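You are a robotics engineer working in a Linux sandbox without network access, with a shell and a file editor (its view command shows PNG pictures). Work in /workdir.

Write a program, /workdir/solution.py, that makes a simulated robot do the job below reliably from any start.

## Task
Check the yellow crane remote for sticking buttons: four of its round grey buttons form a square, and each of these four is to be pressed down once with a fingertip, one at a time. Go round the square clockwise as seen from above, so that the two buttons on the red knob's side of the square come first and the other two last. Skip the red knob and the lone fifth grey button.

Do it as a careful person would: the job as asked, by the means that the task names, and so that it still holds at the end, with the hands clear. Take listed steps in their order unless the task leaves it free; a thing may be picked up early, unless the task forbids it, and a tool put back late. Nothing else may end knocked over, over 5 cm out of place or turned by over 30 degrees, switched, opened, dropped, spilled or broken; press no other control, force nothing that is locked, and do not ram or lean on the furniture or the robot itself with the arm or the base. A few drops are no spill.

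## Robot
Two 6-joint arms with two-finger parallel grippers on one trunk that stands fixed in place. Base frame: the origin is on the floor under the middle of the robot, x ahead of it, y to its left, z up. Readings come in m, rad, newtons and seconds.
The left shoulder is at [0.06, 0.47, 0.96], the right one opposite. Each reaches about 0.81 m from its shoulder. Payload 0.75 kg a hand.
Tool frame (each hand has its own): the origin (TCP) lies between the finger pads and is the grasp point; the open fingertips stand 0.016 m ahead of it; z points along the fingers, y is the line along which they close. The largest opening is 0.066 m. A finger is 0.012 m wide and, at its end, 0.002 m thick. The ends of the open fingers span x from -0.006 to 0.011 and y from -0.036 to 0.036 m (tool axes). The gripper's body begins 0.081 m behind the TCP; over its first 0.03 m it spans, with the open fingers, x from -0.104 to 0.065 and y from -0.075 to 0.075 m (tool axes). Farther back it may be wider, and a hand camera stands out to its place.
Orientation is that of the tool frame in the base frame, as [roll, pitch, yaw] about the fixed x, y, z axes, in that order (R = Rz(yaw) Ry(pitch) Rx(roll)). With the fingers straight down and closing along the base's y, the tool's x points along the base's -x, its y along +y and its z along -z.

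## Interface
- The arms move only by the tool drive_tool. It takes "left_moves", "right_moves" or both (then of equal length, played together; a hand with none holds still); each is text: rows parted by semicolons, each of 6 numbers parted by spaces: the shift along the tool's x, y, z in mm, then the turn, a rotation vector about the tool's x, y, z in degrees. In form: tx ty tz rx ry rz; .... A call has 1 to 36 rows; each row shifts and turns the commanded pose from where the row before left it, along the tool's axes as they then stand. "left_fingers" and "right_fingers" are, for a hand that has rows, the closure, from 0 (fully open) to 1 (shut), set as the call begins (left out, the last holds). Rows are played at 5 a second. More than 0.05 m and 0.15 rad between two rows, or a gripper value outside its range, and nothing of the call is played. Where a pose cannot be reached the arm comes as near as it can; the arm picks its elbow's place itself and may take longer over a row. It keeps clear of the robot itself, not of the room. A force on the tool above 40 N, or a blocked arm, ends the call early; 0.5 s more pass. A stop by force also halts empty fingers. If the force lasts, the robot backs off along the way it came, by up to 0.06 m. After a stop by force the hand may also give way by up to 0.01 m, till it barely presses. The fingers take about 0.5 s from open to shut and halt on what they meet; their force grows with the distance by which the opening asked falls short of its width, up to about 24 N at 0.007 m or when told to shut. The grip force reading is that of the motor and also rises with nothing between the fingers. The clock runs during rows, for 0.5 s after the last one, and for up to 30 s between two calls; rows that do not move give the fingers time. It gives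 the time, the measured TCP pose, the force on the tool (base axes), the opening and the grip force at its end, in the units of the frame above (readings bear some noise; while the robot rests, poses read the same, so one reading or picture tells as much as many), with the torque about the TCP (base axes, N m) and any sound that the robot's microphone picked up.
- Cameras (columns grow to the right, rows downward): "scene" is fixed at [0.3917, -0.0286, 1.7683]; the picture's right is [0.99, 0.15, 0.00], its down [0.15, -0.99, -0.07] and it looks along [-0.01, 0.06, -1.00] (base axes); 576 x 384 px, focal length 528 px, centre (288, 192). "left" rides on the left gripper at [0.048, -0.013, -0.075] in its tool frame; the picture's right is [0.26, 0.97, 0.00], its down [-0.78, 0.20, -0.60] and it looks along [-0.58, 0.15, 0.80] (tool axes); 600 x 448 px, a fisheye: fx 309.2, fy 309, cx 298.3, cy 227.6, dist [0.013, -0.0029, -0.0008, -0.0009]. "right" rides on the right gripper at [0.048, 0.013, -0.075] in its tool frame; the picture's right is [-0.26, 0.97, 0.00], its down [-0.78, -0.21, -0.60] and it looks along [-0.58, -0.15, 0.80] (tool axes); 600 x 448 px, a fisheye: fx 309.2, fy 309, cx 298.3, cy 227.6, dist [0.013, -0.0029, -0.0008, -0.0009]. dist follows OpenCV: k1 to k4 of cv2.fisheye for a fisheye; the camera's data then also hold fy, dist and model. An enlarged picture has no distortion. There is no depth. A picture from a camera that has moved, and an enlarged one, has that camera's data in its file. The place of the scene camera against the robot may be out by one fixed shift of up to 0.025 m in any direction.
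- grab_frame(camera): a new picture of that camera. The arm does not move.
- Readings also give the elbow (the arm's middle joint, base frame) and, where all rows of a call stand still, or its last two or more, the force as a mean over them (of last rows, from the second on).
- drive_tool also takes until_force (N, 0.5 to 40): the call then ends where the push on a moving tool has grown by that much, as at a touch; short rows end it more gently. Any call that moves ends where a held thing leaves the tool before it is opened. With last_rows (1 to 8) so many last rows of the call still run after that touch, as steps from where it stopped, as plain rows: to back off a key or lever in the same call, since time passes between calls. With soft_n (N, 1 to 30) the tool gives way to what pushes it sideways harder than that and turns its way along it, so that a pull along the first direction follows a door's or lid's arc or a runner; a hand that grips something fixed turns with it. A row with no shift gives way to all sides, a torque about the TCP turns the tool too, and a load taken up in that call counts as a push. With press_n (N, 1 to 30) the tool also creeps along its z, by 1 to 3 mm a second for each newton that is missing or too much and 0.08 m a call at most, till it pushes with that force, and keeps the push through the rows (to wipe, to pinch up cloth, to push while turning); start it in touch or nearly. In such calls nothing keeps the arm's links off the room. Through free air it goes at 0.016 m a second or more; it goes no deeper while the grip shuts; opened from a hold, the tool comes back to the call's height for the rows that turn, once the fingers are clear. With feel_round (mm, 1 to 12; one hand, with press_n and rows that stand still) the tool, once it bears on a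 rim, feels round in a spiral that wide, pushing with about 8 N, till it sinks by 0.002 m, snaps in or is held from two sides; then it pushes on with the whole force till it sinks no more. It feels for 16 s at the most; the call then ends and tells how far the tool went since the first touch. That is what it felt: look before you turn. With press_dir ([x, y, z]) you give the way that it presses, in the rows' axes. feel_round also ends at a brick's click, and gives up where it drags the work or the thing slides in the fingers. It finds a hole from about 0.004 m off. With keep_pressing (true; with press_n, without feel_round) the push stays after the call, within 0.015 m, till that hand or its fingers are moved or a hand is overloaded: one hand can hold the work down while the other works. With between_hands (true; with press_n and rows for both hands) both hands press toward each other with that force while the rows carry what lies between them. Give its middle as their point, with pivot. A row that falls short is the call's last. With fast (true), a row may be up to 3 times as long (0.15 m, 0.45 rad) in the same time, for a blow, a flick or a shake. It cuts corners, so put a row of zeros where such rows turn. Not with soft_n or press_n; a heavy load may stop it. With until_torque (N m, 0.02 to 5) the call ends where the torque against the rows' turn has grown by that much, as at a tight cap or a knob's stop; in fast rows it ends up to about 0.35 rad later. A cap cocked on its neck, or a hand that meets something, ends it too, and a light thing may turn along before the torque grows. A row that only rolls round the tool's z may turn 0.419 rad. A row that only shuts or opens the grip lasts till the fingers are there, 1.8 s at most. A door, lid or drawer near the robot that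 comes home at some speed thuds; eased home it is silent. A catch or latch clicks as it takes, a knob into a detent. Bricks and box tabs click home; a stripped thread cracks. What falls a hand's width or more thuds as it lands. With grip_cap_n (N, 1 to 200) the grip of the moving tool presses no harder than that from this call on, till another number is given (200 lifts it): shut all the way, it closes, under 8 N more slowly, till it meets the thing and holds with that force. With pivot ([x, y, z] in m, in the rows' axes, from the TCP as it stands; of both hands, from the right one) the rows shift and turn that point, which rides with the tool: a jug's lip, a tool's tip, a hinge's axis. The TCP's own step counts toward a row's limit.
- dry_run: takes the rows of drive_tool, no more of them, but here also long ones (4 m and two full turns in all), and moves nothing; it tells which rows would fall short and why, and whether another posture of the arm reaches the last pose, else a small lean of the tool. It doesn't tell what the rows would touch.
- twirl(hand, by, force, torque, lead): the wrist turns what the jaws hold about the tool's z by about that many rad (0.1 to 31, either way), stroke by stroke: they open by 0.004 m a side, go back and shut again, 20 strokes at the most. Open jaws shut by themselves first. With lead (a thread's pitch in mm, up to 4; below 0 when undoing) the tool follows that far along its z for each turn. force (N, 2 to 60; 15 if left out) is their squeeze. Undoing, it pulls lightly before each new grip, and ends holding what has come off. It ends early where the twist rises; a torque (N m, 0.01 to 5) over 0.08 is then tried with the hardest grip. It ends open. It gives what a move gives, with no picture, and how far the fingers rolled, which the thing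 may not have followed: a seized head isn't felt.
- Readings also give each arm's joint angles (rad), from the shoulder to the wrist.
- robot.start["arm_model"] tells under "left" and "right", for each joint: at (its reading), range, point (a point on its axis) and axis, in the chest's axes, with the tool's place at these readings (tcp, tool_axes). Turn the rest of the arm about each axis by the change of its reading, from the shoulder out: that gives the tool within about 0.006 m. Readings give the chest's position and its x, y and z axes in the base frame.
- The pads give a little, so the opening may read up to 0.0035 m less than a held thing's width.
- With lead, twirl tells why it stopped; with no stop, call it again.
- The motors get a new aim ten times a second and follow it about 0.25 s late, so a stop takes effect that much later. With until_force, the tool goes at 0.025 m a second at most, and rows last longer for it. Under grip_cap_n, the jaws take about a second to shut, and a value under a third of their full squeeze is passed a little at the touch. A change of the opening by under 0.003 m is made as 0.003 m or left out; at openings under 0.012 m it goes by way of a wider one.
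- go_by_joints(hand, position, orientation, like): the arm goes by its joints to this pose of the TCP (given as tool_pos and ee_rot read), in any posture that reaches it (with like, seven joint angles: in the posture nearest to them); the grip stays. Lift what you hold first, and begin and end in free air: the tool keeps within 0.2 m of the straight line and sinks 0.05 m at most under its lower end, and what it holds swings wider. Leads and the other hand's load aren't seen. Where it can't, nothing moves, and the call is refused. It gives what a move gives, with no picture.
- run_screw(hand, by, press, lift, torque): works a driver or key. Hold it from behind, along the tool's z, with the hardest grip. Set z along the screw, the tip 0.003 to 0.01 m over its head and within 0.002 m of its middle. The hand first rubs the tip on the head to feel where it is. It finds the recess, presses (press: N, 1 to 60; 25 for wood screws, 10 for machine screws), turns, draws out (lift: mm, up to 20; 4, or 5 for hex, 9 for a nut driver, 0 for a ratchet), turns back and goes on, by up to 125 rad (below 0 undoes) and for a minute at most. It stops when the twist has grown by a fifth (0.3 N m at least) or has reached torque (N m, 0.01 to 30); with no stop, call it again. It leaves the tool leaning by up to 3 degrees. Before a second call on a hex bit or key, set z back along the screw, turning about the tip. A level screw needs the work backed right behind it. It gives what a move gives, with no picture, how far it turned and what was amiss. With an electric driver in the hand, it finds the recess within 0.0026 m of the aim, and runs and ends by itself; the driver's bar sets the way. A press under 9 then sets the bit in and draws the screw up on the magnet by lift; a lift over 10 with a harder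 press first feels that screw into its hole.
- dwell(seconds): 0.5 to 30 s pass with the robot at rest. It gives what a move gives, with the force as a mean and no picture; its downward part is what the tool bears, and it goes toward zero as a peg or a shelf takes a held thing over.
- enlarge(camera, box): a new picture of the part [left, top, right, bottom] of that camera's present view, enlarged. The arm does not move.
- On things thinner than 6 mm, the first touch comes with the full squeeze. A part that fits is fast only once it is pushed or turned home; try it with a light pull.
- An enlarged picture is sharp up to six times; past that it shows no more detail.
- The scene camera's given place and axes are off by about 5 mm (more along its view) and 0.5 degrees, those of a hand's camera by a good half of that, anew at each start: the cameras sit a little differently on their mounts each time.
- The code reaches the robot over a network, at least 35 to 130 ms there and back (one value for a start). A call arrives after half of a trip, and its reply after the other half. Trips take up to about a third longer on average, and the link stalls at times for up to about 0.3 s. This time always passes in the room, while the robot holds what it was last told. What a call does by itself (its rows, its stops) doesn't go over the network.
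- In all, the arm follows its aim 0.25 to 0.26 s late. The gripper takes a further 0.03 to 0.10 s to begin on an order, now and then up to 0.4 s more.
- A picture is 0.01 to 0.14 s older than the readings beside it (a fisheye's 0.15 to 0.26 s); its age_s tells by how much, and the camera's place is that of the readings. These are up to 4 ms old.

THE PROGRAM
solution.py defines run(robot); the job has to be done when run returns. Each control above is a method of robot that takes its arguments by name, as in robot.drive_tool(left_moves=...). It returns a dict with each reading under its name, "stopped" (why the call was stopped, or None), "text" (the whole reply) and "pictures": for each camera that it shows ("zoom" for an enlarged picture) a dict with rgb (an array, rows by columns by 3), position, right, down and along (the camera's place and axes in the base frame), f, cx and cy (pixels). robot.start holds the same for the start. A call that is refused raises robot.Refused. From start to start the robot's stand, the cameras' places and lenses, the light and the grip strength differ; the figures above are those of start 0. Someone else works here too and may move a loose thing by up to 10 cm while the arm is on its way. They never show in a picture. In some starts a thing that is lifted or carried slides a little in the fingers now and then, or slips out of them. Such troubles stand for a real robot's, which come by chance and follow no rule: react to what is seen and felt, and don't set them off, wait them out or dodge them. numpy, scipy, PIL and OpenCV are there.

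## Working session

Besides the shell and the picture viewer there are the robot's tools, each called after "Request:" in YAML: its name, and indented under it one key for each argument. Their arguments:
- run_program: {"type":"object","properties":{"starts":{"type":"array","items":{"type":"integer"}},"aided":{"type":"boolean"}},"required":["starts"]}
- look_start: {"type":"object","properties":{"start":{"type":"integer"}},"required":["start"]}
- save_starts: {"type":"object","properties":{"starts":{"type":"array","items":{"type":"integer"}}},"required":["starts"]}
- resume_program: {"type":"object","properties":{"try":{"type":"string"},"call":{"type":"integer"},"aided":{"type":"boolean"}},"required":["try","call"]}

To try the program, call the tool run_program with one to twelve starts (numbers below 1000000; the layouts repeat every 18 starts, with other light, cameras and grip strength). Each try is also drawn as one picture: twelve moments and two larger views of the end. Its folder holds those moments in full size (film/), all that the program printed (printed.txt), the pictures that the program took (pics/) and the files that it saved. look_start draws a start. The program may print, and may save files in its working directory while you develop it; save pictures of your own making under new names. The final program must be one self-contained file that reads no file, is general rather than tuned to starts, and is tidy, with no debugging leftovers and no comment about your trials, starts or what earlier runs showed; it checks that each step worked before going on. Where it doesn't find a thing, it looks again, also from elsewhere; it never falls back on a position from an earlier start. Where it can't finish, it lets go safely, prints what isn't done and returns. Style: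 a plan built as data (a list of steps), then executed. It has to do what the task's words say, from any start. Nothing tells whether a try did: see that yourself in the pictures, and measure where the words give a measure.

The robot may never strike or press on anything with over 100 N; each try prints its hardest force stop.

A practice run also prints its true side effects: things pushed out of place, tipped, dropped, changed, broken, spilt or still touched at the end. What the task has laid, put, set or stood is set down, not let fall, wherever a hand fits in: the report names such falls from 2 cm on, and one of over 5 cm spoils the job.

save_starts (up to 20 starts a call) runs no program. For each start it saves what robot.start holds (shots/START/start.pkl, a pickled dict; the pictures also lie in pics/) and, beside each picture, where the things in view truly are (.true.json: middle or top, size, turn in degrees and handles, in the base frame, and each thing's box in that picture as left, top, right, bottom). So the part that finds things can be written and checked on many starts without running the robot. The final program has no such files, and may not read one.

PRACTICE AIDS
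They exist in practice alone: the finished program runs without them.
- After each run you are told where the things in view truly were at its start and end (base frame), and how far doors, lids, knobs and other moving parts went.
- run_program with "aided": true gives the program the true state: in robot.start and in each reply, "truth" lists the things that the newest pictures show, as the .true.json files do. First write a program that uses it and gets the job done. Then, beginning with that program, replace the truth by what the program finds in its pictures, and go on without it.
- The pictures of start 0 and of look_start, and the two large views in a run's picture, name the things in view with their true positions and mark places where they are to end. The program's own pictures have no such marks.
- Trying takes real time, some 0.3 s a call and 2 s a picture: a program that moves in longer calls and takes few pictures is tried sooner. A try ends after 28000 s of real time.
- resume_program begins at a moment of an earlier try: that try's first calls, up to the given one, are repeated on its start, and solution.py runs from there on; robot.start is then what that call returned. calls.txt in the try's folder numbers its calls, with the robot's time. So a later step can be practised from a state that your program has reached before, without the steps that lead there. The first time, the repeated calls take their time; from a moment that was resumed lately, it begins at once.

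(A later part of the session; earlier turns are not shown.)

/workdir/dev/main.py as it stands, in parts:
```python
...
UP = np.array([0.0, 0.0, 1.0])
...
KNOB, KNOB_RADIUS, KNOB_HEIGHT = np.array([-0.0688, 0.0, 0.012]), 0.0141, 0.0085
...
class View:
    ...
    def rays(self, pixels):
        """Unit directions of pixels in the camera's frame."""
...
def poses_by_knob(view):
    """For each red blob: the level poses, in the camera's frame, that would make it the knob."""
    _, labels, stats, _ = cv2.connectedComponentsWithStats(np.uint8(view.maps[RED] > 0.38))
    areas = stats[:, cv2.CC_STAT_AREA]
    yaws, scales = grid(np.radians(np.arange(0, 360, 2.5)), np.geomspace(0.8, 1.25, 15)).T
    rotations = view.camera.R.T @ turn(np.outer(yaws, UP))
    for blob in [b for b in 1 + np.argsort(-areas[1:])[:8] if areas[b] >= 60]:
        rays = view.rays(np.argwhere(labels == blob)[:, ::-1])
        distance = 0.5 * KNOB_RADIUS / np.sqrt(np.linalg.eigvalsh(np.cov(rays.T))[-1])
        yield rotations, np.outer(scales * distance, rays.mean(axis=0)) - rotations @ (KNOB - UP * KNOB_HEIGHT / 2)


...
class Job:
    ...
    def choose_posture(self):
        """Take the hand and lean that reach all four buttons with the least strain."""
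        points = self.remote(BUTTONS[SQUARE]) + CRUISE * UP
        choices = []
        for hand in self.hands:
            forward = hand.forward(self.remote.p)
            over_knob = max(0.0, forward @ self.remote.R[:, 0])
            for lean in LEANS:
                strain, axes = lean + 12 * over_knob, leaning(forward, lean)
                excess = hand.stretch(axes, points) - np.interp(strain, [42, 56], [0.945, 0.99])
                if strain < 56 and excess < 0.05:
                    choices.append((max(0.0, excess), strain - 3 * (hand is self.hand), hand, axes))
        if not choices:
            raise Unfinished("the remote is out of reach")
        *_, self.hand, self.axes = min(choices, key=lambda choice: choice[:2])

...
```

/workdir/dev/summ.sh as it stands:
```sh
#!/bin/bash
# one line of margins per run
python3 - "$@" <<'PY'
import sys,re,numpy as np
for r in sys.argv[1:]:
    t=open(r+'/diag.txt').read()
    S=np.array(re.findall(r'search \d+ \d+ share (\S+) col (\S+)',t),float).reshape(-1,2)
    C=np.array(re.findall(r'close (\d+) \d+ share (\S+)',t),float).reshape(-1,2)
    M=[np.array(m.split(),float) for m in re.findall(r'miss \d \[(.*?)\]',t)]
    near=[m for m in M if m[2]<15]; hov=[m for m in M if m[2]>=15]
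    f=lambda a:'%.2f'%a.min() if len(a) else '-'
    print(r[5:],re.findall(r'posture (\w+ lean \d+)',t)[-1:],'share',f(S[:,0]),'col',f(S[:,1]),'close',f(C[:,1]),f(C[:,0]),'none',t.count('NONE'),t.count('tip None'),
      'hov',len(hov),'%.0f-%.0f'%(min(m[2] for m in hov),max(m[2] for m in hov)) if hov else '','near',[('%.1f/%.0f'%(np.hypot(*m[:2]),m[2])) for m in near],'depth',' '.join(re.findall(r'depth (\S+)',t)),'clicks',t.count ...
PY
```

Request:
run_program:
  starts: [25,27,28,35]
  aided: true

```text
start 25: the program ran to its end; ended at 68 s after 51 calls; force stops 0; side effects: none; picture: runs/016_start25/film.png
truly, at the start (base frame, m): crane remote up button middle [0.441, 0.035, 0.971], slid to -0.0 (shut 0.0, open 0.004); crane remote down button middle [0.427, 0.061, 0.971], slid to -0.0 (shut 0.0, open 0.004); crane remote right button middle [0.467, 0.082, 0.971], slid to -0.0 (shut 0.0, open 0.004); crane remote left button middle [0.481, 0.056, 0.971], slid to -0.0 (shut 0.0, open 0.004); crane remote horn button middle [0.514, 0.09, 0.971], slid to -0.0 (shut 0.0, open 0.004); crane remote stop switch middle [0.394, 0.026, 0.979], turned to -0.0 degrees (shut 0.0, open 60.0); thread tape middle [0.43, 0.155, 0.939], turned 150.0 degrees; paper towel middle [0.399, 0.317, 0.934], its own corners [[0.432, 0.28, 0.934], [0.425, 0.359, 0.934], [0.366, 0.354, 0.934], [0.373, 0.275, 0.934]], 100% lying open; beam clamp middle [0.434, -0.182, 0.955], turned 131.0 degrees; M16 x 30 hex bolt middle [0.45, -0.03, 0.95], turned 90.0 degrees; crane remote middle [0.46, 0.062, 0.955], turned -152.0 degrees; adjustable spanner middle [0.476, 0.35, 0.944], turned 100.0 degrees; gas hose middle [0.524, -0.127, 0.938]; green screwdriver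 middle [0.615, 0.289, 0.945], turned 6.0 degrees; beam clamp middle [0.522, -0.22, 0.955], turned 123.0 degrees; steel rod middle [0.58, 0.209, 0.934], turned -180.0 degrees
truly, at the end (base frame, m): crane remote up button middle [0.441, 0.035, 0.971], slid to -0.0 (shut 0.0, open 0.004); crane remote down button middle [0.427, 0.061, 0.971], slid to -0.0 (shut 0.0, open 0.004); crane remote right button middle [0.467, 0.082, 0.971], slid to -0.0 (shut 0.0, open 0.004); crane remote left button middle [0.481, 0.056, 0.971], slid to -0.0 (shut 0.0, open 0.004); crane remote horn button middle [0.514, 0.09, 0.971], slid to -0.0 (shut 0.0, open 0.004); crane remote stop switch middle [0.394, 0.026, 0.979], turned to 0.0 degrees (shut 0.0, open 60.0); paper towel middle [0.399, 0.317, 0.934], its own corners [[0.432, 0.28, 0.934], [0.425, 0.359, 0.934], [0.366, 0.354, 0.934], [0.373, 0.275, 0.934]], 100% lying open; beam clamp middle [0.434, -0.182, 0.955], turned 131.0 degrees; adjustable spanner middle [0.476, 0.35, 0.944], turned 100.0 degrees; thread tape middle [0.43, 0.155, 0.939], turned 150.0 degrees; beam clamp middle [0.522, -0.22, 0.955], turned 123.0 degrees; M16 x 30 hex bolt middle [0.45, -0.03, 0.95], turned 90.0 degrees; gas hose middle [0.524, -0.127, 0.938]; crane remote middle [0.46, 0.062, 0.955], turned -152.0 degrees; steel rod middle [0.58, 0.209, 0.934], turned -180.0 degrees; steel rod middle [0.59, 0.189, 0.934], turned 180.0 degrees
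truly, parts that move: crane remote up button slides from 0 (shut) to 4 (open) mm: -0 at the start, -0 to 4 on the way, -0 at the end; crane remote down button slides from 0 (shut) to 4 (open) mm: -0 at the start, -0 to 4 on the way, -0 at the end; crane remote right button slides from 0 (shut) to 4 (open) mm: -0 at the start, -0 to 4 on the way, -0 at the end; crane remote left button slides from 0 (shut) to 4 (open) mm: -0 at the start, -0 to 4 on the way, -0 at the end; crane remote horn button slides from 0 (shut) to 4 (open) mm: -0 at the start, -0 to -0 on the way, -0 at the end; crane remote stop switch turns from 0 (shut) to 60 (open) degrees: -0 at the start, -0 to -0 on the way, 0 at the end
Button 1 went 3.9 mm down.
Button 1 came back up.
Button 2 went 4.0 mm down.
Button 2 came back up.
Button 3 went 4.0 mm down.
Button 3 came back up.
Button 4 went 3.9 mm down.
Button 4 came back up.
Each of the four buttons was pressed once, clockwise.

start 27: the program ran to its end; ended at 69 s after 55 calls; force stops 0; side effects: none; picture: runs/016_start27/film.png
truly, at the start (base frame, m): crane remote up button middle [0.491, -0.015, 0.971], slid to -0.0 (shut 0.0, open 0.004); crane remote down button middle [0.477, 0.011, 0.971], slid to -0.0 (shut 0.0, open 0.004); crane remote right button middle [0.517, 0.032, 0.971], slid to -0.0 (shut 0.0, open 0.004); crane remote left button middle [0.531, 0.006, 0.971], slid to -0.0 (shut 0.0, open 0.004); crane remote horn button middle [0.564, 0.04, 0.971], slid to -0.0 (shut 0.0, open 0.004); crane remote stop switch middle [0.444, -0.024, 0.979], turned to -0.0 degrees (shut 0.0, open 60.0); thread tape middle [0.48, 0.105, 0.939], turned 150.0 degrees; M16 x 30 hex bolt middle [0.5, -0.08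, 0.95], turned 90.0 degrees; beam clamp middle [0.484, -0.232, 0.955], turned 131.0 degrees; paper towel middle [0.449, 0.267, 0.934], its own corners [[0.482, 0.23, 0.934], [0.475, 0.309, 0.934], [0.416, 0.304, 0.934], [0.423, 0.225, 0.934]], 100% lying open; crane remote middle [0.51, 0.012, 0.955], turned -152.0 degrees; gas hose middle [0.574, -0.177, 0.938]; adjustable spanner middle [0.526, 0.3, 0.944], turned 100.0 degrees; beam clamp middle [0.572, -0.27, 0.955], turned 123.0 degrees; green screwdriver middle [0.665, 0.239, 0.945], turned 6.0 degrees; steel rod middle [0.63, 0.159, 0.934], turned -180.0 degrees
truly, at the end (base frame, m): crane remote up button middle [0.491, -0.015, 0.971], slid to -0.0 (shut 0.0, open 0.004); crane remote down button middle [0.477, 0.011, 0.971], slid to -0.0 (shut 0.0, open 0.004); crane remote right button middle [0.517, 0.032, 0.971], slid to -0.0 (shut 0.0, open 0.004); crane remote left button middle [0.531, 0.006, 0.971], slid to -0.0 (shut 0.0, open 0.004); crane remote horn button middle [0.564, 0.04, 0.971], slid to -0.0 (shut 0.0, open 0.004); crane remote stop switch middle [0.444, -0.024, 0.979], turned to 0.0 degrees (shut 0.0, open 60.0); paper towel middle [0.449, 0.267, 0.934], its own corners [[0.482, 0.23, 0.934], [0.475, 0.309, 0.934], [0.416, 0.304, 0.934], [0.423, 0.225, 0.934]], 100% lying open; beam clamp middle [0.484, -0.232, 0.955], turned 131.0 degrees; thread tape middle [0.48, 0.105, 0.939], turned 150.0 degrees; adjustable spanner middle [0.526, 0.3, 0.944], turned 100.0 degrees; M16 x 30 hex bolt middle [0.5, -0.08, 0.95], turned 90.0 degrees; beam clamp middle [0.572, -0.27, 0.955], turned 123.0 degrees; gas hose middle [0.574, -0.177, 0.938]; crane remote middle [0.51, 0.012, 0.955], turned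 -152.0 degrees; grey screwdriver middle [0.606, 0.341, 0.944], turned 80.0 degrees; green screwdriver middle [0.665, 0.239, 0.945], turned 6.0 degrees
truly, parts that move: crane remote up button slides from 0 (shut) to 4 (open) mm: -0 at the start, -0 to 4 on the way, -0 at the end; crane remote down button slides from 0 (shut) to 4 (open) mm: -0 at the start, -0 to 4 on the way, -0 at the end; crane remote right button slides from 0 (shut) to 4 (open) mm: -0 at the start, -0 to 4 on the way, -0 at the end; crane remote left button slides from 0 (shut) to 4 (open) mm: -0 at the start, -0 to 4 on the way, -0 at the end; crane remote horn button slides from 0 (shut) to 4 (open) mm: -0 at the start, -0 to -0 on the way, -0 at the end; crane remote stop switch turns from 0 (shut) to 60 (open) degrees: -0 at the start, -0 to -0 on the way, 0 at the end
Button 1 went 4.0 mm down.
Button 1 came back up.
Button 2 went 3.7 mm down.
Button 2 came back up.
Button 3 went 3.9 mm down.
Button 3 came back up.
Button 4 went 4.0 mm down.
Button 4 came back up.
Each of the four buttons was pressed once, clockwise.

start 28: the program ran to its end; ended at 71 s after 57 calls; force stops 0; side effects: none; picture: runs/016_start28/film.png
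truly, at the start (base frame, m): crane remote up button middle [0.441, 0.035, 0.971], slid to -0.0 (shut 0.0, open 0.004); crane remote down button middle [0.427, 0.061, 0.971], slid to -0.0 (shut 0.0, open 0.004); crane remote right button middle [0.467, 0.082, 0.971], slid to -0.0 (shut 0.0, open 0.004); crane remote left button middle [0.481, 0.056, 0.971], slid to -0.0 (shut 0.0, open 0.004); crane remote horn button middle [0.514, 0.09, 0.971], slid to -0.0 (shut 0.0, open 0.004); crane remote stop switch middle [0.394, 0.026, 0.979], turned to -0.0 degrees (shut 0.0, open 60.0); thread tape middle [0.43, 0.155, 0.939], turned 150.0 degrees; paper towel middle [0.399, 0.317, 0.934], its own corners [[0.432, 0.28, 0.934], [0.425, 0.359, 0.934], [0.366, 0.354, 0.934], [0.373, 0.275, 0.934]], 100% lying open; M16 x 30 hex bolt middle [0.45, -0.03, 0.95], turned 90.0 degrees; beam clamp middle [0.434, -0.182, 0.955], turned 131.0 degrees; crane remote middle [0.46, 0.062, 0.955], turned -152.0 degrees; adjustable spanner middle [0.476, 0.35, 0.944], turned 100.0 degrees; gas hose middle [0.524, -0.127, 0.938]; green screwdriver middle [0.615, 0.289, 0.945], turned 6.0 degrees; steel rod middle [0.58, 0.209, 0.934], turned -180.0 degrees; beam clamp middle [0.522, -0.22, 0.955], turned 123.0 degrees
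truly, at the end (base frame, m): crane remote up button middle [0.441, 0.035, 0.971], slid to -0.0 (shut 0.0, open 0.004); crane remote down button middle [0.427, 0.061, 0.971], slid to -0.0 (shut 0.0, open 0.004); crane remote right button middle [0.467, 0.082, 0.971], slid to -0.0 (shut 0.0, open 0.004); crane remote left button middle [0.481, 0.056, 0.971], slid to -0.0 (shut 0.0, open 0.004); crane remote horn button middle [0.514, 0.09, 0.971], slid to -0.0 (shut 0.0, open 0.004); crane remote stop switch middle [0.394, 0.026, 0.979], turned to 0.0 degrees (shut 0.0, open 60.0); paper towel middle [0.399, 0.317, 0.934], its own corners [[0.432, 0.28, 0.934], [0.425, 0.359, 0.934], [0.366, 0.354, 0.934], [0.373, 0.275, 0.934]], 100% lying open; beam clamp middle [0.434, -0.182, 0.955], turned 131.0 degrees; adjustable spanner middle [0.476, 0.35, 0.944], turned 100.0 degrees; thread tape middle [0.43, 0.155, 0.939], turned 150.0 degrees; M16 x 30 hex bolt middle [0.45, -0.03, 0.95], turned 90.0 degrees; beam clamp middle [0.522, -0.22, 0.955], turned 123.0 degrees; grey screwdriver middle [0.556, 0.391, 0.944], turned 80.0 degrees; green screwdriver middle [0.615, 0.289, 0.945], turned 6.0 degrees; gas hose middle [0.524, -0.127, 0.938]; crane remote middle [0.46, 0.062, 0.955], turned -152.0 degrees
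truly, parts that move: crane remote up button slides from 0 (shut) to 4 (open) mm: -0 at the start, -0 to 4 on the way, -0 at the end; crane remote down button slides from 0 (shut) to 4 (open) mm: -0 at the start, -0 to 4 on the way, -0 at the end; crane remote right button slides from 0 (shut) to 4 (open) mm: -0 at the start, -0 to 4 on the way, -0 at the end; crane remote left button slides from 0 (shut) to 4 (open) mm: -0 at the start, -0 to 4 on the way, -0 at the end; crane remote horn button slides from 0 (shut) to 4 (open) mm: -0 at the start, -0 to -0 on the way, -0 at the end; crane remote stop switch turns from 0 (shut) to 60 (open) degrees: -0 at the start, -0 to -0 on the way, 0 at the end
Button 1 went 4.0 mm down.
Button 1 came back up.
Button 2 went 3.9 mm down.
Button 2 came back up.
Button 3 went 4.0 mm down.
Button 3 came back up.
Button 4 went 3.9 mm down.
Button 4 came back up.
Each of the four buttons was pressed once, clockwise.

start 35: the program ran to its end; ended at 73 s after 55 calls; force stops 0; side effects: none; picture: runs/016_start35/film.png
truly, at the start (base frame, m): crane remote up button middle [0.441, -0.015, 0.971], slid to -0.0 (shut 0.0, open 0.004); crane remote down button middle [0.427, 0.011, 0.971], slid to -0.0 (shut 0.0, open 0.004); crane remote right button middle [0.467, 0.032, 0.971], slid to -0.0 (shut 0.0, open 0.004); crane remote left button middle [0.481, 0.006, 0.971], slid to -0.0 (shut 0.0, open 0.004); crane remote horn button middle [0.514, 0.04, 0.971], slid to -0.0 (shut 0.0, open 0.004); crane remote stop switch middle [0.394, -0.024, 0.979], turned to -0.0 degrees (shut 0.0, open 60.0); thread tape middle [0.43, 0.105, 0.939], turned 150.0 degrees; M16 x 30 hex bolt middle [0.45, -0.08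, 0.95], turned 90.0 degrees; beam clamp middle [0.434, -0.232, 0.955], turned 131.0 degrees; paper towel middle [0.399, 0.267, 0.934], its own corners [[0.432, 0.23, 0.934], [0.425, 0.309, 0.934], [0.366, 0.304, 0.934], [0.373, 0.225, 0.934]], 100% lying open; crane remote middle [0.46, 0.012, 0.955], turned -152.0 degrees; gas hose middle [0.524, -0.177, 0.938]; adjustable spanner middle [0.476, 0.3, 0.944], turned 100.0 degrees; beam clamp middle [0.522, -0.27, 0.955], turned 123.0 degrees; green screwdriver middle [0.615, 0.239, 0.945], turned 6.0 degrees; steel rod middle [0.58, 0.159, 0.934], turned -180.0 degrees
truly, at the end (base frame, m): crane remote up button middle [0.441, -0.015, 0.971], slid to -0.0 (shut 0.0, open 0.004); crane remote down button middle [0.427, 0.011, 0.971], slid to -0.0 (shut 0.0, open 0.004); crane remote right button middle [0.467, 0.032, 0.971], slid to -0.0 (shut 0.0, open 0.004); crane remote left button middle [0.481, 0.006, 0.971], slid to -0.0 (shut 0.0, open 0.004); crane remote horn button middle [0.514, 0.04, 0.971], slid to -0.0 (shut 0.0, open 0.004); crane remote stop switch middle [0.394, -0.024, 0.979], turned to 0.0 degrees (shut 0.0, open 60.0); paper towel middle [0.399, 0.267, 0.934], its own corners [[0.432, 0.23, 0.934], [0.425, 0.309, 0.934], [0.366, 0.304, 0.934], [0.373, 0.225, 0.934]], 100% lying open; beam clamp middle [0.434, -0.232, 0.955], turned 131.0 degrees; thread tape middle [0.43, 0.105, 0.939], turned 150.0 degrees; adjustable spanner middle [0.476, 0.3, 0.944], turned 100.0 degrees; M16 x 30 hex bolt middle [0.45, -0.08, 0.95], turned 90.0 degrees; beam clamp middle [0.522, -0.27, 0.955], turned 123.0 degrees; gas hose middle [0.524, -0.177, 0.938]; crane remote middle [0.46, 0.012, 0.955], turned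 -152.0 degrees; green screwdriver middle [0.615, 0.239, 0.945], turned 6.0 degrees; steel rod middle [0.58, 0.159, 0.934], turned -180.0 degrees
truly, parts that move: crane remote up button slides from 0 (shut) to 4 (open) mm: -0 at the start, -0 to 4 on the way, -0 at the end; crane remote down button slides from 0 (shut) to 4 (open) mm: -0 at the start, -0 to 4 on the way, -0 at the end; crane remote right button slides from 0 (shut) to 4 (open) mm: -0 at the start, -0 to 4 on the way, -0 at the end; crane remote left button slides from 0 (shut) to 4 (open) mm: -0 at the start, -0 to 4 on the way, -0 at the end; crane remote horn button slides from 0 (shut) to 4 (open) mm: -0 at the start, -0 to -0 on the way, -0 at the end; crane remote stop switch turns from 0 (shut) to 60 (open) degrees: -0 at the start, -0 to -0 on the way, 0 at the end
Button 1 went 3.9 mm down.
Button 1 came back up.
Button 2 went 4.0 mm down.
Button 2 came back up.
Button 3 went 3.9 mm down.
Button 3 came back up.
Button 4 went 3.9 mm down.
Button 4 came back up.
Each of the four buttons was pressed once, clockwise.
```

```bash
cd /workdir && dev/summ.sh runs/016_*; cat runs/016_start28/diag.txt | cut -c1-130 | sed -n 1,75p
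```

```text
016_start25 ['left lean 51'] share 0.81 col 0.96 close 0.63 126.00 none 3 0 hov 5 29-32 near ['2.8/9', '1.7/9', '3.1/7', '1.9/9'] depth 3.9 0.0 4.0 0.0 4.0 0.0 3.9 -0.1 clicks 4
016_start27 ['left lean 51'] share 0.74 col 0.83 close 0.61 109.00 none 3 0 hov 4 29-31 near ['1.0/7', '1.0/9', '0.9/8', '1.8/8'] depth 3.2 4.0 0.0 3.8 3.7 0.0 3.8 3.9 0.0 4.0 0.0 clicks 4
016_start28 ['left lean 51'] share 0.72 col 1.04 close 0.63 128.00 none 3 0 hov 6 27-31 near ['2.0/8', '1.1/10', '2.4/9', '2.6/8'] depth 3.8 4.0 0.1 3.9 0.0 3.6 4.0 0.1 3.9 0.0 clicks 4
016_start35 ['left lean 51'] share 0.75 col 0.95 close 0.63 125.00 none 3 0 hov 7 29-33 near ['2.9/8', '1.3/8', '2.8/9', '2.3/10'] depth 3.9 0.0 4.0 0.1 3.9 0.0 3.9 0.0 clicks 4
1 grab scene up=-0.0 down=-0.0 right=-0.0 left=-0.0 horn=-0.0 remote [460.  62. 955.] -152.0
    search NONE
2 drive left t 2.3 pos [ 302.1  305.6 1159. ] F [ 9.9 -7.8  7.6] heard None stop None
3 drive right t 4.4 pos [ 282.5 -191.2 1154.3] F [11.1 14.6 10.5] heard None stop None
4 grab scene up=-0.0 down=-0.0 right=-0.0 left=-0.0 horn=-0.0 remote [460.  62. 955.] -152.0
    search NONE
5 drive left t 8.2 pos [ 353.4  177.3 1162.3] F [-10.2  10.2  -9.2] heard None stop None
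6 grab left up=-0.0 down=-0.0 right=-0.0 left=-0.0 horn=-0.0 remote [460.  62. 955.] -152.0
    search NONE
7 drive left t 12.0 pos [ 451.5  325.7 1160.6] F [-13.3   3.9 -11.2] heard None stop None
8 grab left up=-0.0 down=-0.0 right=-0.0 left=-0.0 horn=-0.0
    search 311 329 share 0.95 col 1.79 moved [0. 0. 0.] [0. 0. 0.] at [443.   46.6 985.3]
    posture left lean 51
9 drive left t 15.4 pos [ 299.6  176.9 1132.3] F [ 6.2 -8.1  5.3] heard None stop None
10 drive left t 17.4 pos [ 299.2  177.2 1131.9] F [ 7.1 -8.3  6.2] heard None stop None
11 grab left up=-0.0 down=-0.0 right=-0.0 left=-0.0 horn=-0.0 remote [460.  62. 955.] -152.0
12 drive left t 19.4 pos [ 299.1  177.2 1131.8] F [ 6.8 -8.   6.2] heard None stop None
13 grab left up=-0.0 down=-0.0 right=-0.0 left=-0.0 horn=-0.0 remote [460.  62. 955.] -152.0
    tip [-1.  -0.   0.7]
14 grab left up=-0.0 down=-0.0 right=-0.0 left=-0.0 horn=-0.0 remote [460.  62. 955.] -152.0
    search 297 314 share 0.95 col 1.87 moved [ 8.5  1.6 -7.5] [ 0.  -0.8  2.4] at [450.1  51.2 977.5]
    posture left lean 51
15 drive left t 22.3 pos [ 363.6  110.  1074.1] F [-7.6  9.5 -2.5] heard None stop None
16 grab left up=-0.0 down=-0.0 right=-0.0 left=-0.0 horn=-0.0 remote [460.  62. 955.] -152.0
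    search 300 314 share 0.96 col 1.88 moved [ 7.5  3.  -1.6] [ 0.2 -0.3  1. ] at [455.4  57.2 975.7]
17 drive left t 25.7 pos [ 434.1   38.6 1022.5] F [ 0.9 -1.2  7.7] heard None stop None
18 grab left up=-0.0 down=-0.0 right=-0.0 left=-0.0 horn=-0.0 remote [460.  62. 955.] -152.0
    search 250 273 share 0.92 col 1.36 moved [ 3.5  3.1 -1.4] [-0.  -0.4  0.5] at [457.1  61.6 974.2]
    miss 0 [-6.7 -2.7 30.8] corr [0. 0. 0.]
19 drive left t 28.6 pos [ 439.6   43.5 1019.5] F [ 1.3 -2.5  6.5] heard None stop None
20 grab left up=-0.0 down=-0.0 right=-0.0 left=-0.0 horn=-0.0 remote [460.  62. 955.] -152.0
    search 221 244 share 0.91 col 1.40 moved [1.  0.1 0.1] [0.  0.  0.1] at [457.9  62.1 974.3]
    miss 0 [-0.3 -1.  27.5] corr [2.2 0.3 0. ]
21 drive left t 30.7 pos [ 440.2   43.3 1001.1] F [ 0.6 -2.5  6.4] heard None stop None
22 grab left up=-0.0 down=-0.0 right=-0.0 left=-0.0 horn=-0.0 remote [460.  62. 955.] -152.0
    close 171 214 share 0.80 col 1.37 moved [-0.2  1.1  0.5] [-0.1 -0.   0.1]
    miss 0 [-0.1 -2.   8.4] corr [2.2 0.3 0. ]
23 drive left t 32.7 pos [441.5  43.  990.4] F [ 2.3 -0.9  8.4] heard click stop None
24 grab left up=3.9 down=-0.0 right=-0.0 left=-0.0 horn=-0.0 remote [460.  62. 955.] -152.0
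    close 167 215 share 0.78 col 1.05 moved [0.8 0.3 0.1] [-0.1  0.1 -0.1]
    depth 3.8
25 drive left t 33.8 pos [441.9  42.5 990.1] F [ 0.9 -1.5  9. ] heard None stop None
26 grab left up=4.0 down=-0.0 right=-0.0 left=-0.0 horn=-0.0 remote [460.  62. 955.] -152.0
    close 158 215 share 0.73 col 1.06 moved [-0.   0.1  0.2] [-0.1  0.  -0. ]
    depth 4.0
27 drive left t 35.7 pos [440.4  43.9 999.1] F [-1.1 -0.4 -9.3] heard None stop None
28 grab left up=-0.0 down=-0.0 right=-0.0 left=-0.0 horn=-0.0 remote [460.  62. 955.] -152.0
    search 200 253 share 0.79 col 1.29 moved [-1.5 -1.   0.2] [ 0.1  0.  -0. ] at [456.9  62.3 975.4]
    depth 0.1
29 drive left t 38.8 pos [ 424.7   72.1 1020.7] F [-0.1 -1.6  6.5] heard None stop None
30 grab left up=-0.0 down=-0.0 right=-0.0 left=-0.0 horn=-0.0 remote [460.  62. 955.] -152.0
    search 243 272 share 0.89 col 1.58 moved [ 0.7 -0.5  0.1] [ 0.1 -0.   0.1] at [457.7  62.1 975.4]
    miss 1 [ 0.4  1.3 28.7] corr [2.2 0.3 0. ]
31 drive left t 40.9 pos [ 426.2   70.9 1001.4] F [ 2.1 -0.2  6.5] heard None stop None
32 grab left up=-0.0 down=-0.0 right=-0.0 left=-0.0 horn=-0.0 remote [460.  62. 955.] -152.0
    close 177 213 share 0.83 col 1.39 moved [ 0.6  1.2 -0.2] [-0.  -0.1  0.2]
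    miss 1 [ 0.7 -0.9  9.5] corr [2.2 0.3 0. ]
33 drive left t 43.1 pos [427.3  69.5 990.4] F [ 0.8 -1.9  9.3] heard click stop None
34 grab left up=-0.0 down=4.0 right=-0.0 left=-0.0 horn=-0.0 remote [460.  62. 955.] -152.0
    close 133 178 share 0.75 col 0.96 moved [0.9 0.1 0.7] [-0.1 -0.   0. ]
    depth 3.9
35 drive left t 45.0 pos [ 425.4   71.2 1002.9] F [ -0.2  -0.4 -10.3] heard None stop None
36 grab left up=-0.0 down=-0.0 right=-0.0 left=-0.0 horn=-0.0 remote [460.  62. 955.] -152.0
    search 197 231 share 0.85 col 1.37 moved [-1.9 -1.   0. ] [-0.1  0.1 -0.2] at [457.2  62.2 976. ]
    depth 0.0
37 drive left t 48.1 pos [ 465.7   91.3 1019.5] F [ 1.1 -1.3  6.3] heard None stop None
38 grab left up=-0.0 down=-0.0 right=-0.0 left=-0.0 horn=-0.0 remote [460.  62. 955.] -152.0
    search 227 261 share 0.87 col 1.60 moved [ 1.9 -0.3  0.5] [ 0.1 -0.2  0.3] at [459.1  62.9 976.5]
    miss 2 [-1.  -1.6 26.6] corr [2.2 0.3 0. ]
39 drive left t 50.1 pos [ 465.2   91.6 1002.2] F [ 2.5 -1.2  6.7] heard None stop None
40 grab left up=-0.0 down=-0.0 right=-0.0 left=-0.0 horn=-0.0 remote [460.  62. 955.] -152.0
    close 185 229 share 0.81 col 1.46 moved [0.7 0.6 0.4] [-0.  -0.1  0.1]
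    miss 2 [-2.  -1.3  8.9] corr [2.2 0.3 0. ]
41 drive left t 52.1 pos [465.4  91.2 991.9] F [ 1.2 -1.2  8.4] heard click stop None
42 grab left up=-0.0 down=-0.0 right=3.7 left=-0.0 horn=-0.0 remote [460.  62. 955.] -152.0
```

```bash
cd /workdir && awk 'length>110{print FILENAME": "FNR": "length}' dev/main.py; awk 'length>100' dev/main.py | wc -l; python3 -m pyflakes dev/main.py 2>&1 | head; grep -n -i -E "open\(|truth|debug|trial|start [0-9]|pickle" dev/main.py; for n in $(grep -oE "^(def|class) \w+|^    def \w+|^[A-Z_]+" dev/main.py | awk '{print $NF}' | sort -u); do c=$(grep -cw "$n" dev/main.py); [ $c -lt 2 ] && echo "once: $n"; done
```

```text
dev/main.py: 265: 115
28
python3.13: No module named pyflakes
once: E
once: O
once: __call__
once: __matmul__
once: run
```

```bash
cd /workdir && python3 - <<'EOF'
p='dev/main.py'
s=open(p).read()
old='''        yield rotations, np.outer(scales * distance, rays.mean(axis=0)) - rotations @ (KNOB - UP * KNOB_HEIGHT / 2)
'''
new='''        middles = np.outer(scales * distance, rays.mean(axis=0))
        yield rotations, middles - rotations @ (KNOB - UP * KNOB_HEIGHT / 2)
'''
assert old in s
s=s.replace(old,new)
old='''        """Take the hand and lean that reach all four buttons with the least strain."""
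'''
new='''        """Take the hand and lean that reach all four buttons with the least strain.

        Strain is the lean, and more for a hand that has to reach and look over the knob. The
        arm is stretched far only where the strain is high already.
        """
'''
assert old in s
s=s.replace(old,new)
open(p,'w').write(s)
EOF
cp dev/main.py solution.py && python3 -c "import solution" && md5sum solution.py
```

```text
27a123e2706fc2e63ae3d8d2862c64d7  solution.py
```

Request:
run_program:
  starts: [1008,2017,3026,4035,5044,6053,70062,80071,90080,100089,211118,333337]

```text
start 1008: the program ran to its end; ended at 57 s after 42 calls; force stops 0; side effects: none; picture: runs/017_start1008/film.png
truly, at the start (base frame, m): crane remote up button middle [0.491, -0.015, 0.971], slid to -0.0 (shut 0.0, open 0.004); crane remote down button middle [0.477, 0.011, 0.971], slid to -0.0 (shut 0.0, open 0.004); crane remote right button middle [0.517, 0.032, 0.971], slid to -0.0 (shut 0.0, open 0.004); crane remote left button middle [0.531, 0.006, 0.971], slid to -0.0 (shut 0.0, open 0.004); crane remote horn button middle [0.564, 0.04, 0.971], slid to -0.0 (shut 0.0, open 0.004); crane remote stop switch middle [0.444, -0.024, 0.979], turned to -0.0 degrees (shut 0.0, open 60.0); thread tape middle [0.48, 0.105, 0.939], turned 150.0 degrees; M16 x 30 hex bolt middle [0.5, -0.08, 0.95], turned 90.0 degrees; beam clamp middle [0.484, -0.232, 0.955], turned 131.0 degrees; crane remote middle [0.51, 0.012, 0.955], turned -152.0 degrees; paper towel middle [0.449, 0.267, 0.934], its own corners [[0.482, 0.23, 0.934], [0.475, 0.309, 0.934], [0.416, 0.304, 0.934], [0.423, 0.225, 0.934]], 100% lying open; gas hose middle [0.574, -0.177, 0.938]; adjustable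 spanner middle [0.526, 0.3, 0.944], turned 100.0 degrees; beam clamp middle [0.572, -0.27, 0.955], turned 123.0 degrees; steel rod middle [0.63, 0.159, 0.934], turned -180.0 degrees; green screwdriver middle [0.665, 0.239, 0.945], turned 6.0 degrees
truly, at the end (base frame, m): crane remote up button middle [0.492, -0.017, 0.971], slid to -0.0 (shut 0.0, open 0.004); crane remote down button middle [0.478, 0.01, 0.971], slid to -0.0 (shut 0.0, open 0.004); crane remote right button middle [0.518, 0.031, 0.971], slid to -0.0 (shut 0.0, open 0.004); crane remote left button middle [0.532, 0.005, 0.971], slid to -0.0 (shut 0.0, open 0.004); crane remote horn button middle [0.565, 0.039, 0.971], slid to -0.0 (shut 0.0, open 0.004); crane remote stop switch middle [0.445, -0.025, 0.979], turned to 0.0 degrees (shut 0.0, open 60.0); paper towel middle [0.449, 0.267, 0.934], its own corners [[0.482, 0.23, 0.934], [0.475, 0.309, 0.934], [0.416, 0.304, 0.934], [0.423, 0.225, 0.934]], 100% lying open; beam clamp middle [0.484, -0.232, 0.955], turned 131.0 degrees; thread tape middle [0.48, 0.105, 0.939], turned 150.0 degrees; M16 x 30 hex bolt middle [0.5, -0.08, 0.95], turned 90.0 degrees; adjustable spanner middle [0.526, 0.3, 0.944], turned 100.0 degrees; beam clamp middle [0.572, -0.27, 0.955], turned 123.0 degrees; crane remote middle [0.511, 0.01, 0.955], turned -152.0 degrees; gas hose middle [0.574, -0.177, 0.938]; grey screwdriver middle [0.606, 0.341, 0.944], turned 80.0 degrees; green screwdriver middle [0.665, 0.239, 0.945], turned 6.0 degrees
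truly, parts that move: crane remote up button slides from 0 (shut) to 4 (open) mm: -0 at the start, -0 to 4 on the way, -0 at the end; crane remote down button slides from 0 (shut) to 4 (open) mm: -0 at the start, -0 to 4 on the way, -0 at the end; crane remote right button slides from 0 (shut) to 4 (open) mm: -0 at the start, -0 to 4 on the way, -0 at the end; crane remote left button slides from 0 (shut) to 4 (open) mm: -0 at the start, -0 to 4 on the way, -0 at the end; crane remote horn button slides from 0 (shut) to 4 (open) mm: -0 at the start, -0 to -0 on the way, -0 at the end; crane remote stop switch turns from 0 (shut) to 60 (open) degrees: -0 at the start, -0 to -0 on the way, 0 at the end
Button 1 went 4.2 mm down.
Button 1 came back up.
Button 2 went 4.0 mm down.
Button 2 came back up.
Button 3 went 4.0 mm down.
Button 3 came back up.
Button 4 went 4.0 mm down.
Button 4 came back up.
Each of the four buttons was pressed once, clockwise.

start 2017: the program ran to its end; ended at 61 s after 46 calls; force stops 0; side effects: none; picture: runs/017_start2017/film.png
truly, at the start (base frame, m): crane remote up button middle [0.441, 0.035, 0.971], slid to -0.0 (shut 0.0, open 0.004); crane remote down button middle [0.427, 0.061, 0.971], slid to -0.0 (shut 0.0, open 0.004); crane remote right button middle [0.467, 0.083, 0.971], slid to -0.0 (shut 0.0, open 0.004); crane remote left button middle [0.481, 0.056, 0.971], slid to -0.0 (shut 0.0, open 0.004); crane remote horn button middle [0.514, 0.09, 0.971], slid to -0.0 (shut 0.0, open 0.004); crane remote stop switch middle [0.394, 0.027, 0.979], turned to -0.0 degrees (shut 0.0, open 60.0); beam clamp middle [0.434, -0.182, 0.955], turned 131.0 degrees; thread tape middle [0.43, 0.155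, 0.939], turned 150.0 degrees; M16 x 30 hex bolt middle [0.45, -0.03, 0.95], turned 90.0 degrees; crane remote middle [0.46, 0.062, 0.955], turned -152.0 degrees; paper towel middle [0.399, 0.317, 0.934], its own corners [[0.432, 0.28, 0.934], [0.425, 0.36, 0.934], [0.365, 0.354, 0.934], [0.372, 0.275, 0.934]], 100% lying open; gas hose middle [0.524, -0.127, 0.938]; beam clamp middle [0.522, -0.22, 0.955], turned 123.0 degrees; adjustable spanner middle [0.475, 0.35, 0.944], turned 100.0 degrees; steel rod middle [0.58, 0.209, 0.934], turned -180.0 degrees; steel rod middle [0.59, 0.19, 0.934], turned 180.0 degrees
truly, at the end (base frame, m): crane remote up button middle [0.443, 0.033, 0.971], slid to -0.0 (shut 0.0, open 0.004); crane remote down button middle [0.429, 0.06, 0.971], slid to -0.0 (shut 0.0, open 0.004); crane remote right button middle [0.469, 0.081, 0.971], slid to -0.0 (shut 0.0, open 0.004); crane remote left button middle [0.483, 0.054, 0.971], slid to -0.0 (shut 0.0, open 0.004); crane remote horn button middle [0.515, 0.089, 0.971], slid to -0.0 (shut 0.0, open 0.004); crane remote stop switch middle [0.395, 0.025, 0.979], turned to 0.0 degrees (shut 0.0, open 60.0); beam clamp middle [0.434, -0.182, 0.955], turned 131.0 degrees; paper towel middle [0.399, 0.317, 0.934], its own corners [[0.432, 0.28, 0.934], [0.425, 0.36, 0.934], [0.365, 0.354, 0.934], [0.372, 0.275, 0.934]], 100% lying open; thread tape middle [0.43, 0.155, 0.939], turned 150.0 degrees; adjustable spanner middle [0.475, 0.35, 0.944], turned 100.0 degrees; beam clamp middle [0.522, -0.22, 0.955], turned 123.0 degrees; M16 x 30 hex bolt middle [0.45, -0.03, 0.95], turned 90.0 degrees; crane remote middle [0.462, 0.06, 0.955], turned -152.0 degrees; gas hose middle [0.524,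 -0.127, 0.938]; green screwdriver middle [0.615, 0.289, 0.945], turned 6.0 degrees; grey screwdriver middle [0.556, 0.391, 0.944], turned 80.0 degrees
truly, parts that move: crane remote up button slides from 0 (shut) to 4 (open) mm: -0 at the start, -0 to 4 on the way, -0 at the end; crane remote down button slides from 0 (shut) to 4 (open) mm: -0 at the start, -0 to 4 on the way, -0 at the end; crane remote right button slides from 0 (shut) to 4 (open) mm: -0 at the start, -0 to 4 on the way, -0 at the end; crane remote left button slides from 0 (shut) to 4 (open) mm: -0 at the start, -0 to 4 on the way, -0 at the end; crane remote horn button slides from 0 (shut) to 4 (open) mm: -0 at the start, -0 to -0 on the way, -0 at the end; crane remote stop switch turns from 0 (shut) to 60 (open) degrees: -0 at the start, -0 to -0 on the way, 0 at the end
Button 1 went 4.0 mm down.
Button 1 came back up.
Button 2 went 4.1 mm down.
Button 2 came back up.
Button 3 went 3.9 mm down.
Button 3 came back up.
Button 4 went 4.0 mm down.
Button 4 came back up.
Each of the four buttons was pressed once, clockwise.

start 3026: the program ran to its end; ended at 59 s after 44 calls; force stops 0; side effects: none; picture: runs/017_start3026/film.png
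truly, at the start (base frame, m): crane remote up button middle [0.441, -0.015, 0.971], slid to -0.0 (shut 0.0, open 0.004); crane remote down button middle [0.427, 0.011, 0.971], slid to -0.0 (shut 0.0, open 0.004); crane remote right button middle [0.467, 0.032, 0.971], slid to -0.0 (shut 0.0, open 0.004); crane remote left button middle [0.481, 0.006, 0.971], slid to -0.0 (shut 0.0, open 0.004); crane remote horn button middle [0.514, 0.04, 0.971], slid to -0.0 (shut 0.0, open 0.004); crane remote stop switch middle [0.394, -0.024, 0.979], turned to -0.0 degrees (shut 0.0, open 60.0); thread tape middle [0.43, 0.105, 0.939], turned 150.0 degrees; M16 x 30 hex bolt middle [0.45, -0.08, 0.95], turned 90.0 degrees; paper towel middle [0.399, 0.267, 0.934], its own corners [[0.432, 0.23, 0.934], [0.425, 0.309, 0.934], [0.366, 0.304, 0.934], [0.373, 0.225, 0.934]], 100% lying open; beam clamp middle [0.434, -0.232, 0.955], turned 131.0 degrees; crane remote middle [0.46, 0.012, 0.955], turned -152.0 degrees; gas hose middle [0.524, -0.177, 0.938]; adjustable spanner middle [0.476, 0.3, 0.944], turned 100.0 degrees; beam clamp middle [0.522, -0.27, 0.955], turned 123.0 degrees; green screwdriver middle [0.615, 0.239, 0.945], turned 6.0 degrees; steel rod middle [0.58, 0.159, 0.934], turned -180.0 degrees
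truly, at the end (base frame, m): crane remote up button middle [0.442, -0.016, 0.971], slid to -0.0 (shut 0.0, open 0.004); crane remote down button middle [0.428, 0.01, 0.971], slid to -0.0 (shut 0.0, open 0.004); crane remote right button middle [0.468, 0.031, 0.971], slid to -0.0 (shut 0.0, open 0.004); crane remote left button middle [0.482, 0.005, 0.971], slid to -0.0 (shut 0.0, open 0.004); crane remote horn button middle [0.514, 0.039, 0.971], slid to -0.0 (shut 0.0, open 0.004); crane remote stop switch middle [0.394, -0.025, 0.979], turned to 0.0 degrees (shut 0.0, open 60.0); paper towel middle [0.399, 0.267, 0.934], its own corners [[0.432, 0.23, 0.934], [0.425, 0.309, 0.934], [0.366, 0.304, 0.934], [0.373, 0.225, 0.934]], 100% lying open; beam clamp middle [0.434, -0.232, 0.955], turned 131.0 degrees; adjustable spanner middle [0.476, 0.3, 0.944], turned 100.0 degrees; thread tape middle [0.43, 0.105, 0.939], turned 150.0 degrees; M16 x 30 hex bolt middle [0.45, -0.08, 0.95], turned 90.0 degrees; beam clamp middle [0.522, -0.27, 0.955], turned 123.0 degrees; gas hose middle [0.524, -0.177, 0.938]; grey screwdriver middle [0.556, 0.341, 0.944], turned 80.0 degrees; green screwdriver middle [0.615, 0.239, 0.945], turned 6.0 degrees; crane remote middle [0.461, 0.011, 0.955], turned -152.0 degrees
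truly, parts that move: crane remote up button slides from 0 (shut) to 4 (open) mm: -0 at the start, -0 to 4 on the way, -0 at the end; crane remote down button slides from 0 (shut) to 4 (open) mm: -0 at the start, -0 to 4 on the way, -0 at the end; crane remote right button slides from 0 (shut) to 4 (open) mm: -0 at the start, -0 to 4 on the way, -0 at the end; crane remote left button slides from 0 (shut) to 4 (open) mm: -0 at the start, -0 to 4 on the way, -0 at the end; crane remote horn button slides from 0 (shut) to 4 (open) mm: -0 at the start, -0 to -0 on the way, -0 at the end; crane remote stop switch turns from 0 (shut) to 60 (open) degrees: -0 at the start, -0 to -0 on the way, 0 at the end
Button 1 went 3.9 mm down.
Button 1 came back up.
Button 2 went 4.0 mm down.
Button 2 came back up.
Button 3 went 4.0 mm down.
Button 3 came back up.
Button 4 went 4.1 mm down.
Button 4 came back up.
Each of the four buttons was pressed once, clockwise.

start 4035: the program ran to its end; ended at 60 s after 44 calls; force stops 0; side effects: none; picture: runs/017_start4035/film.png
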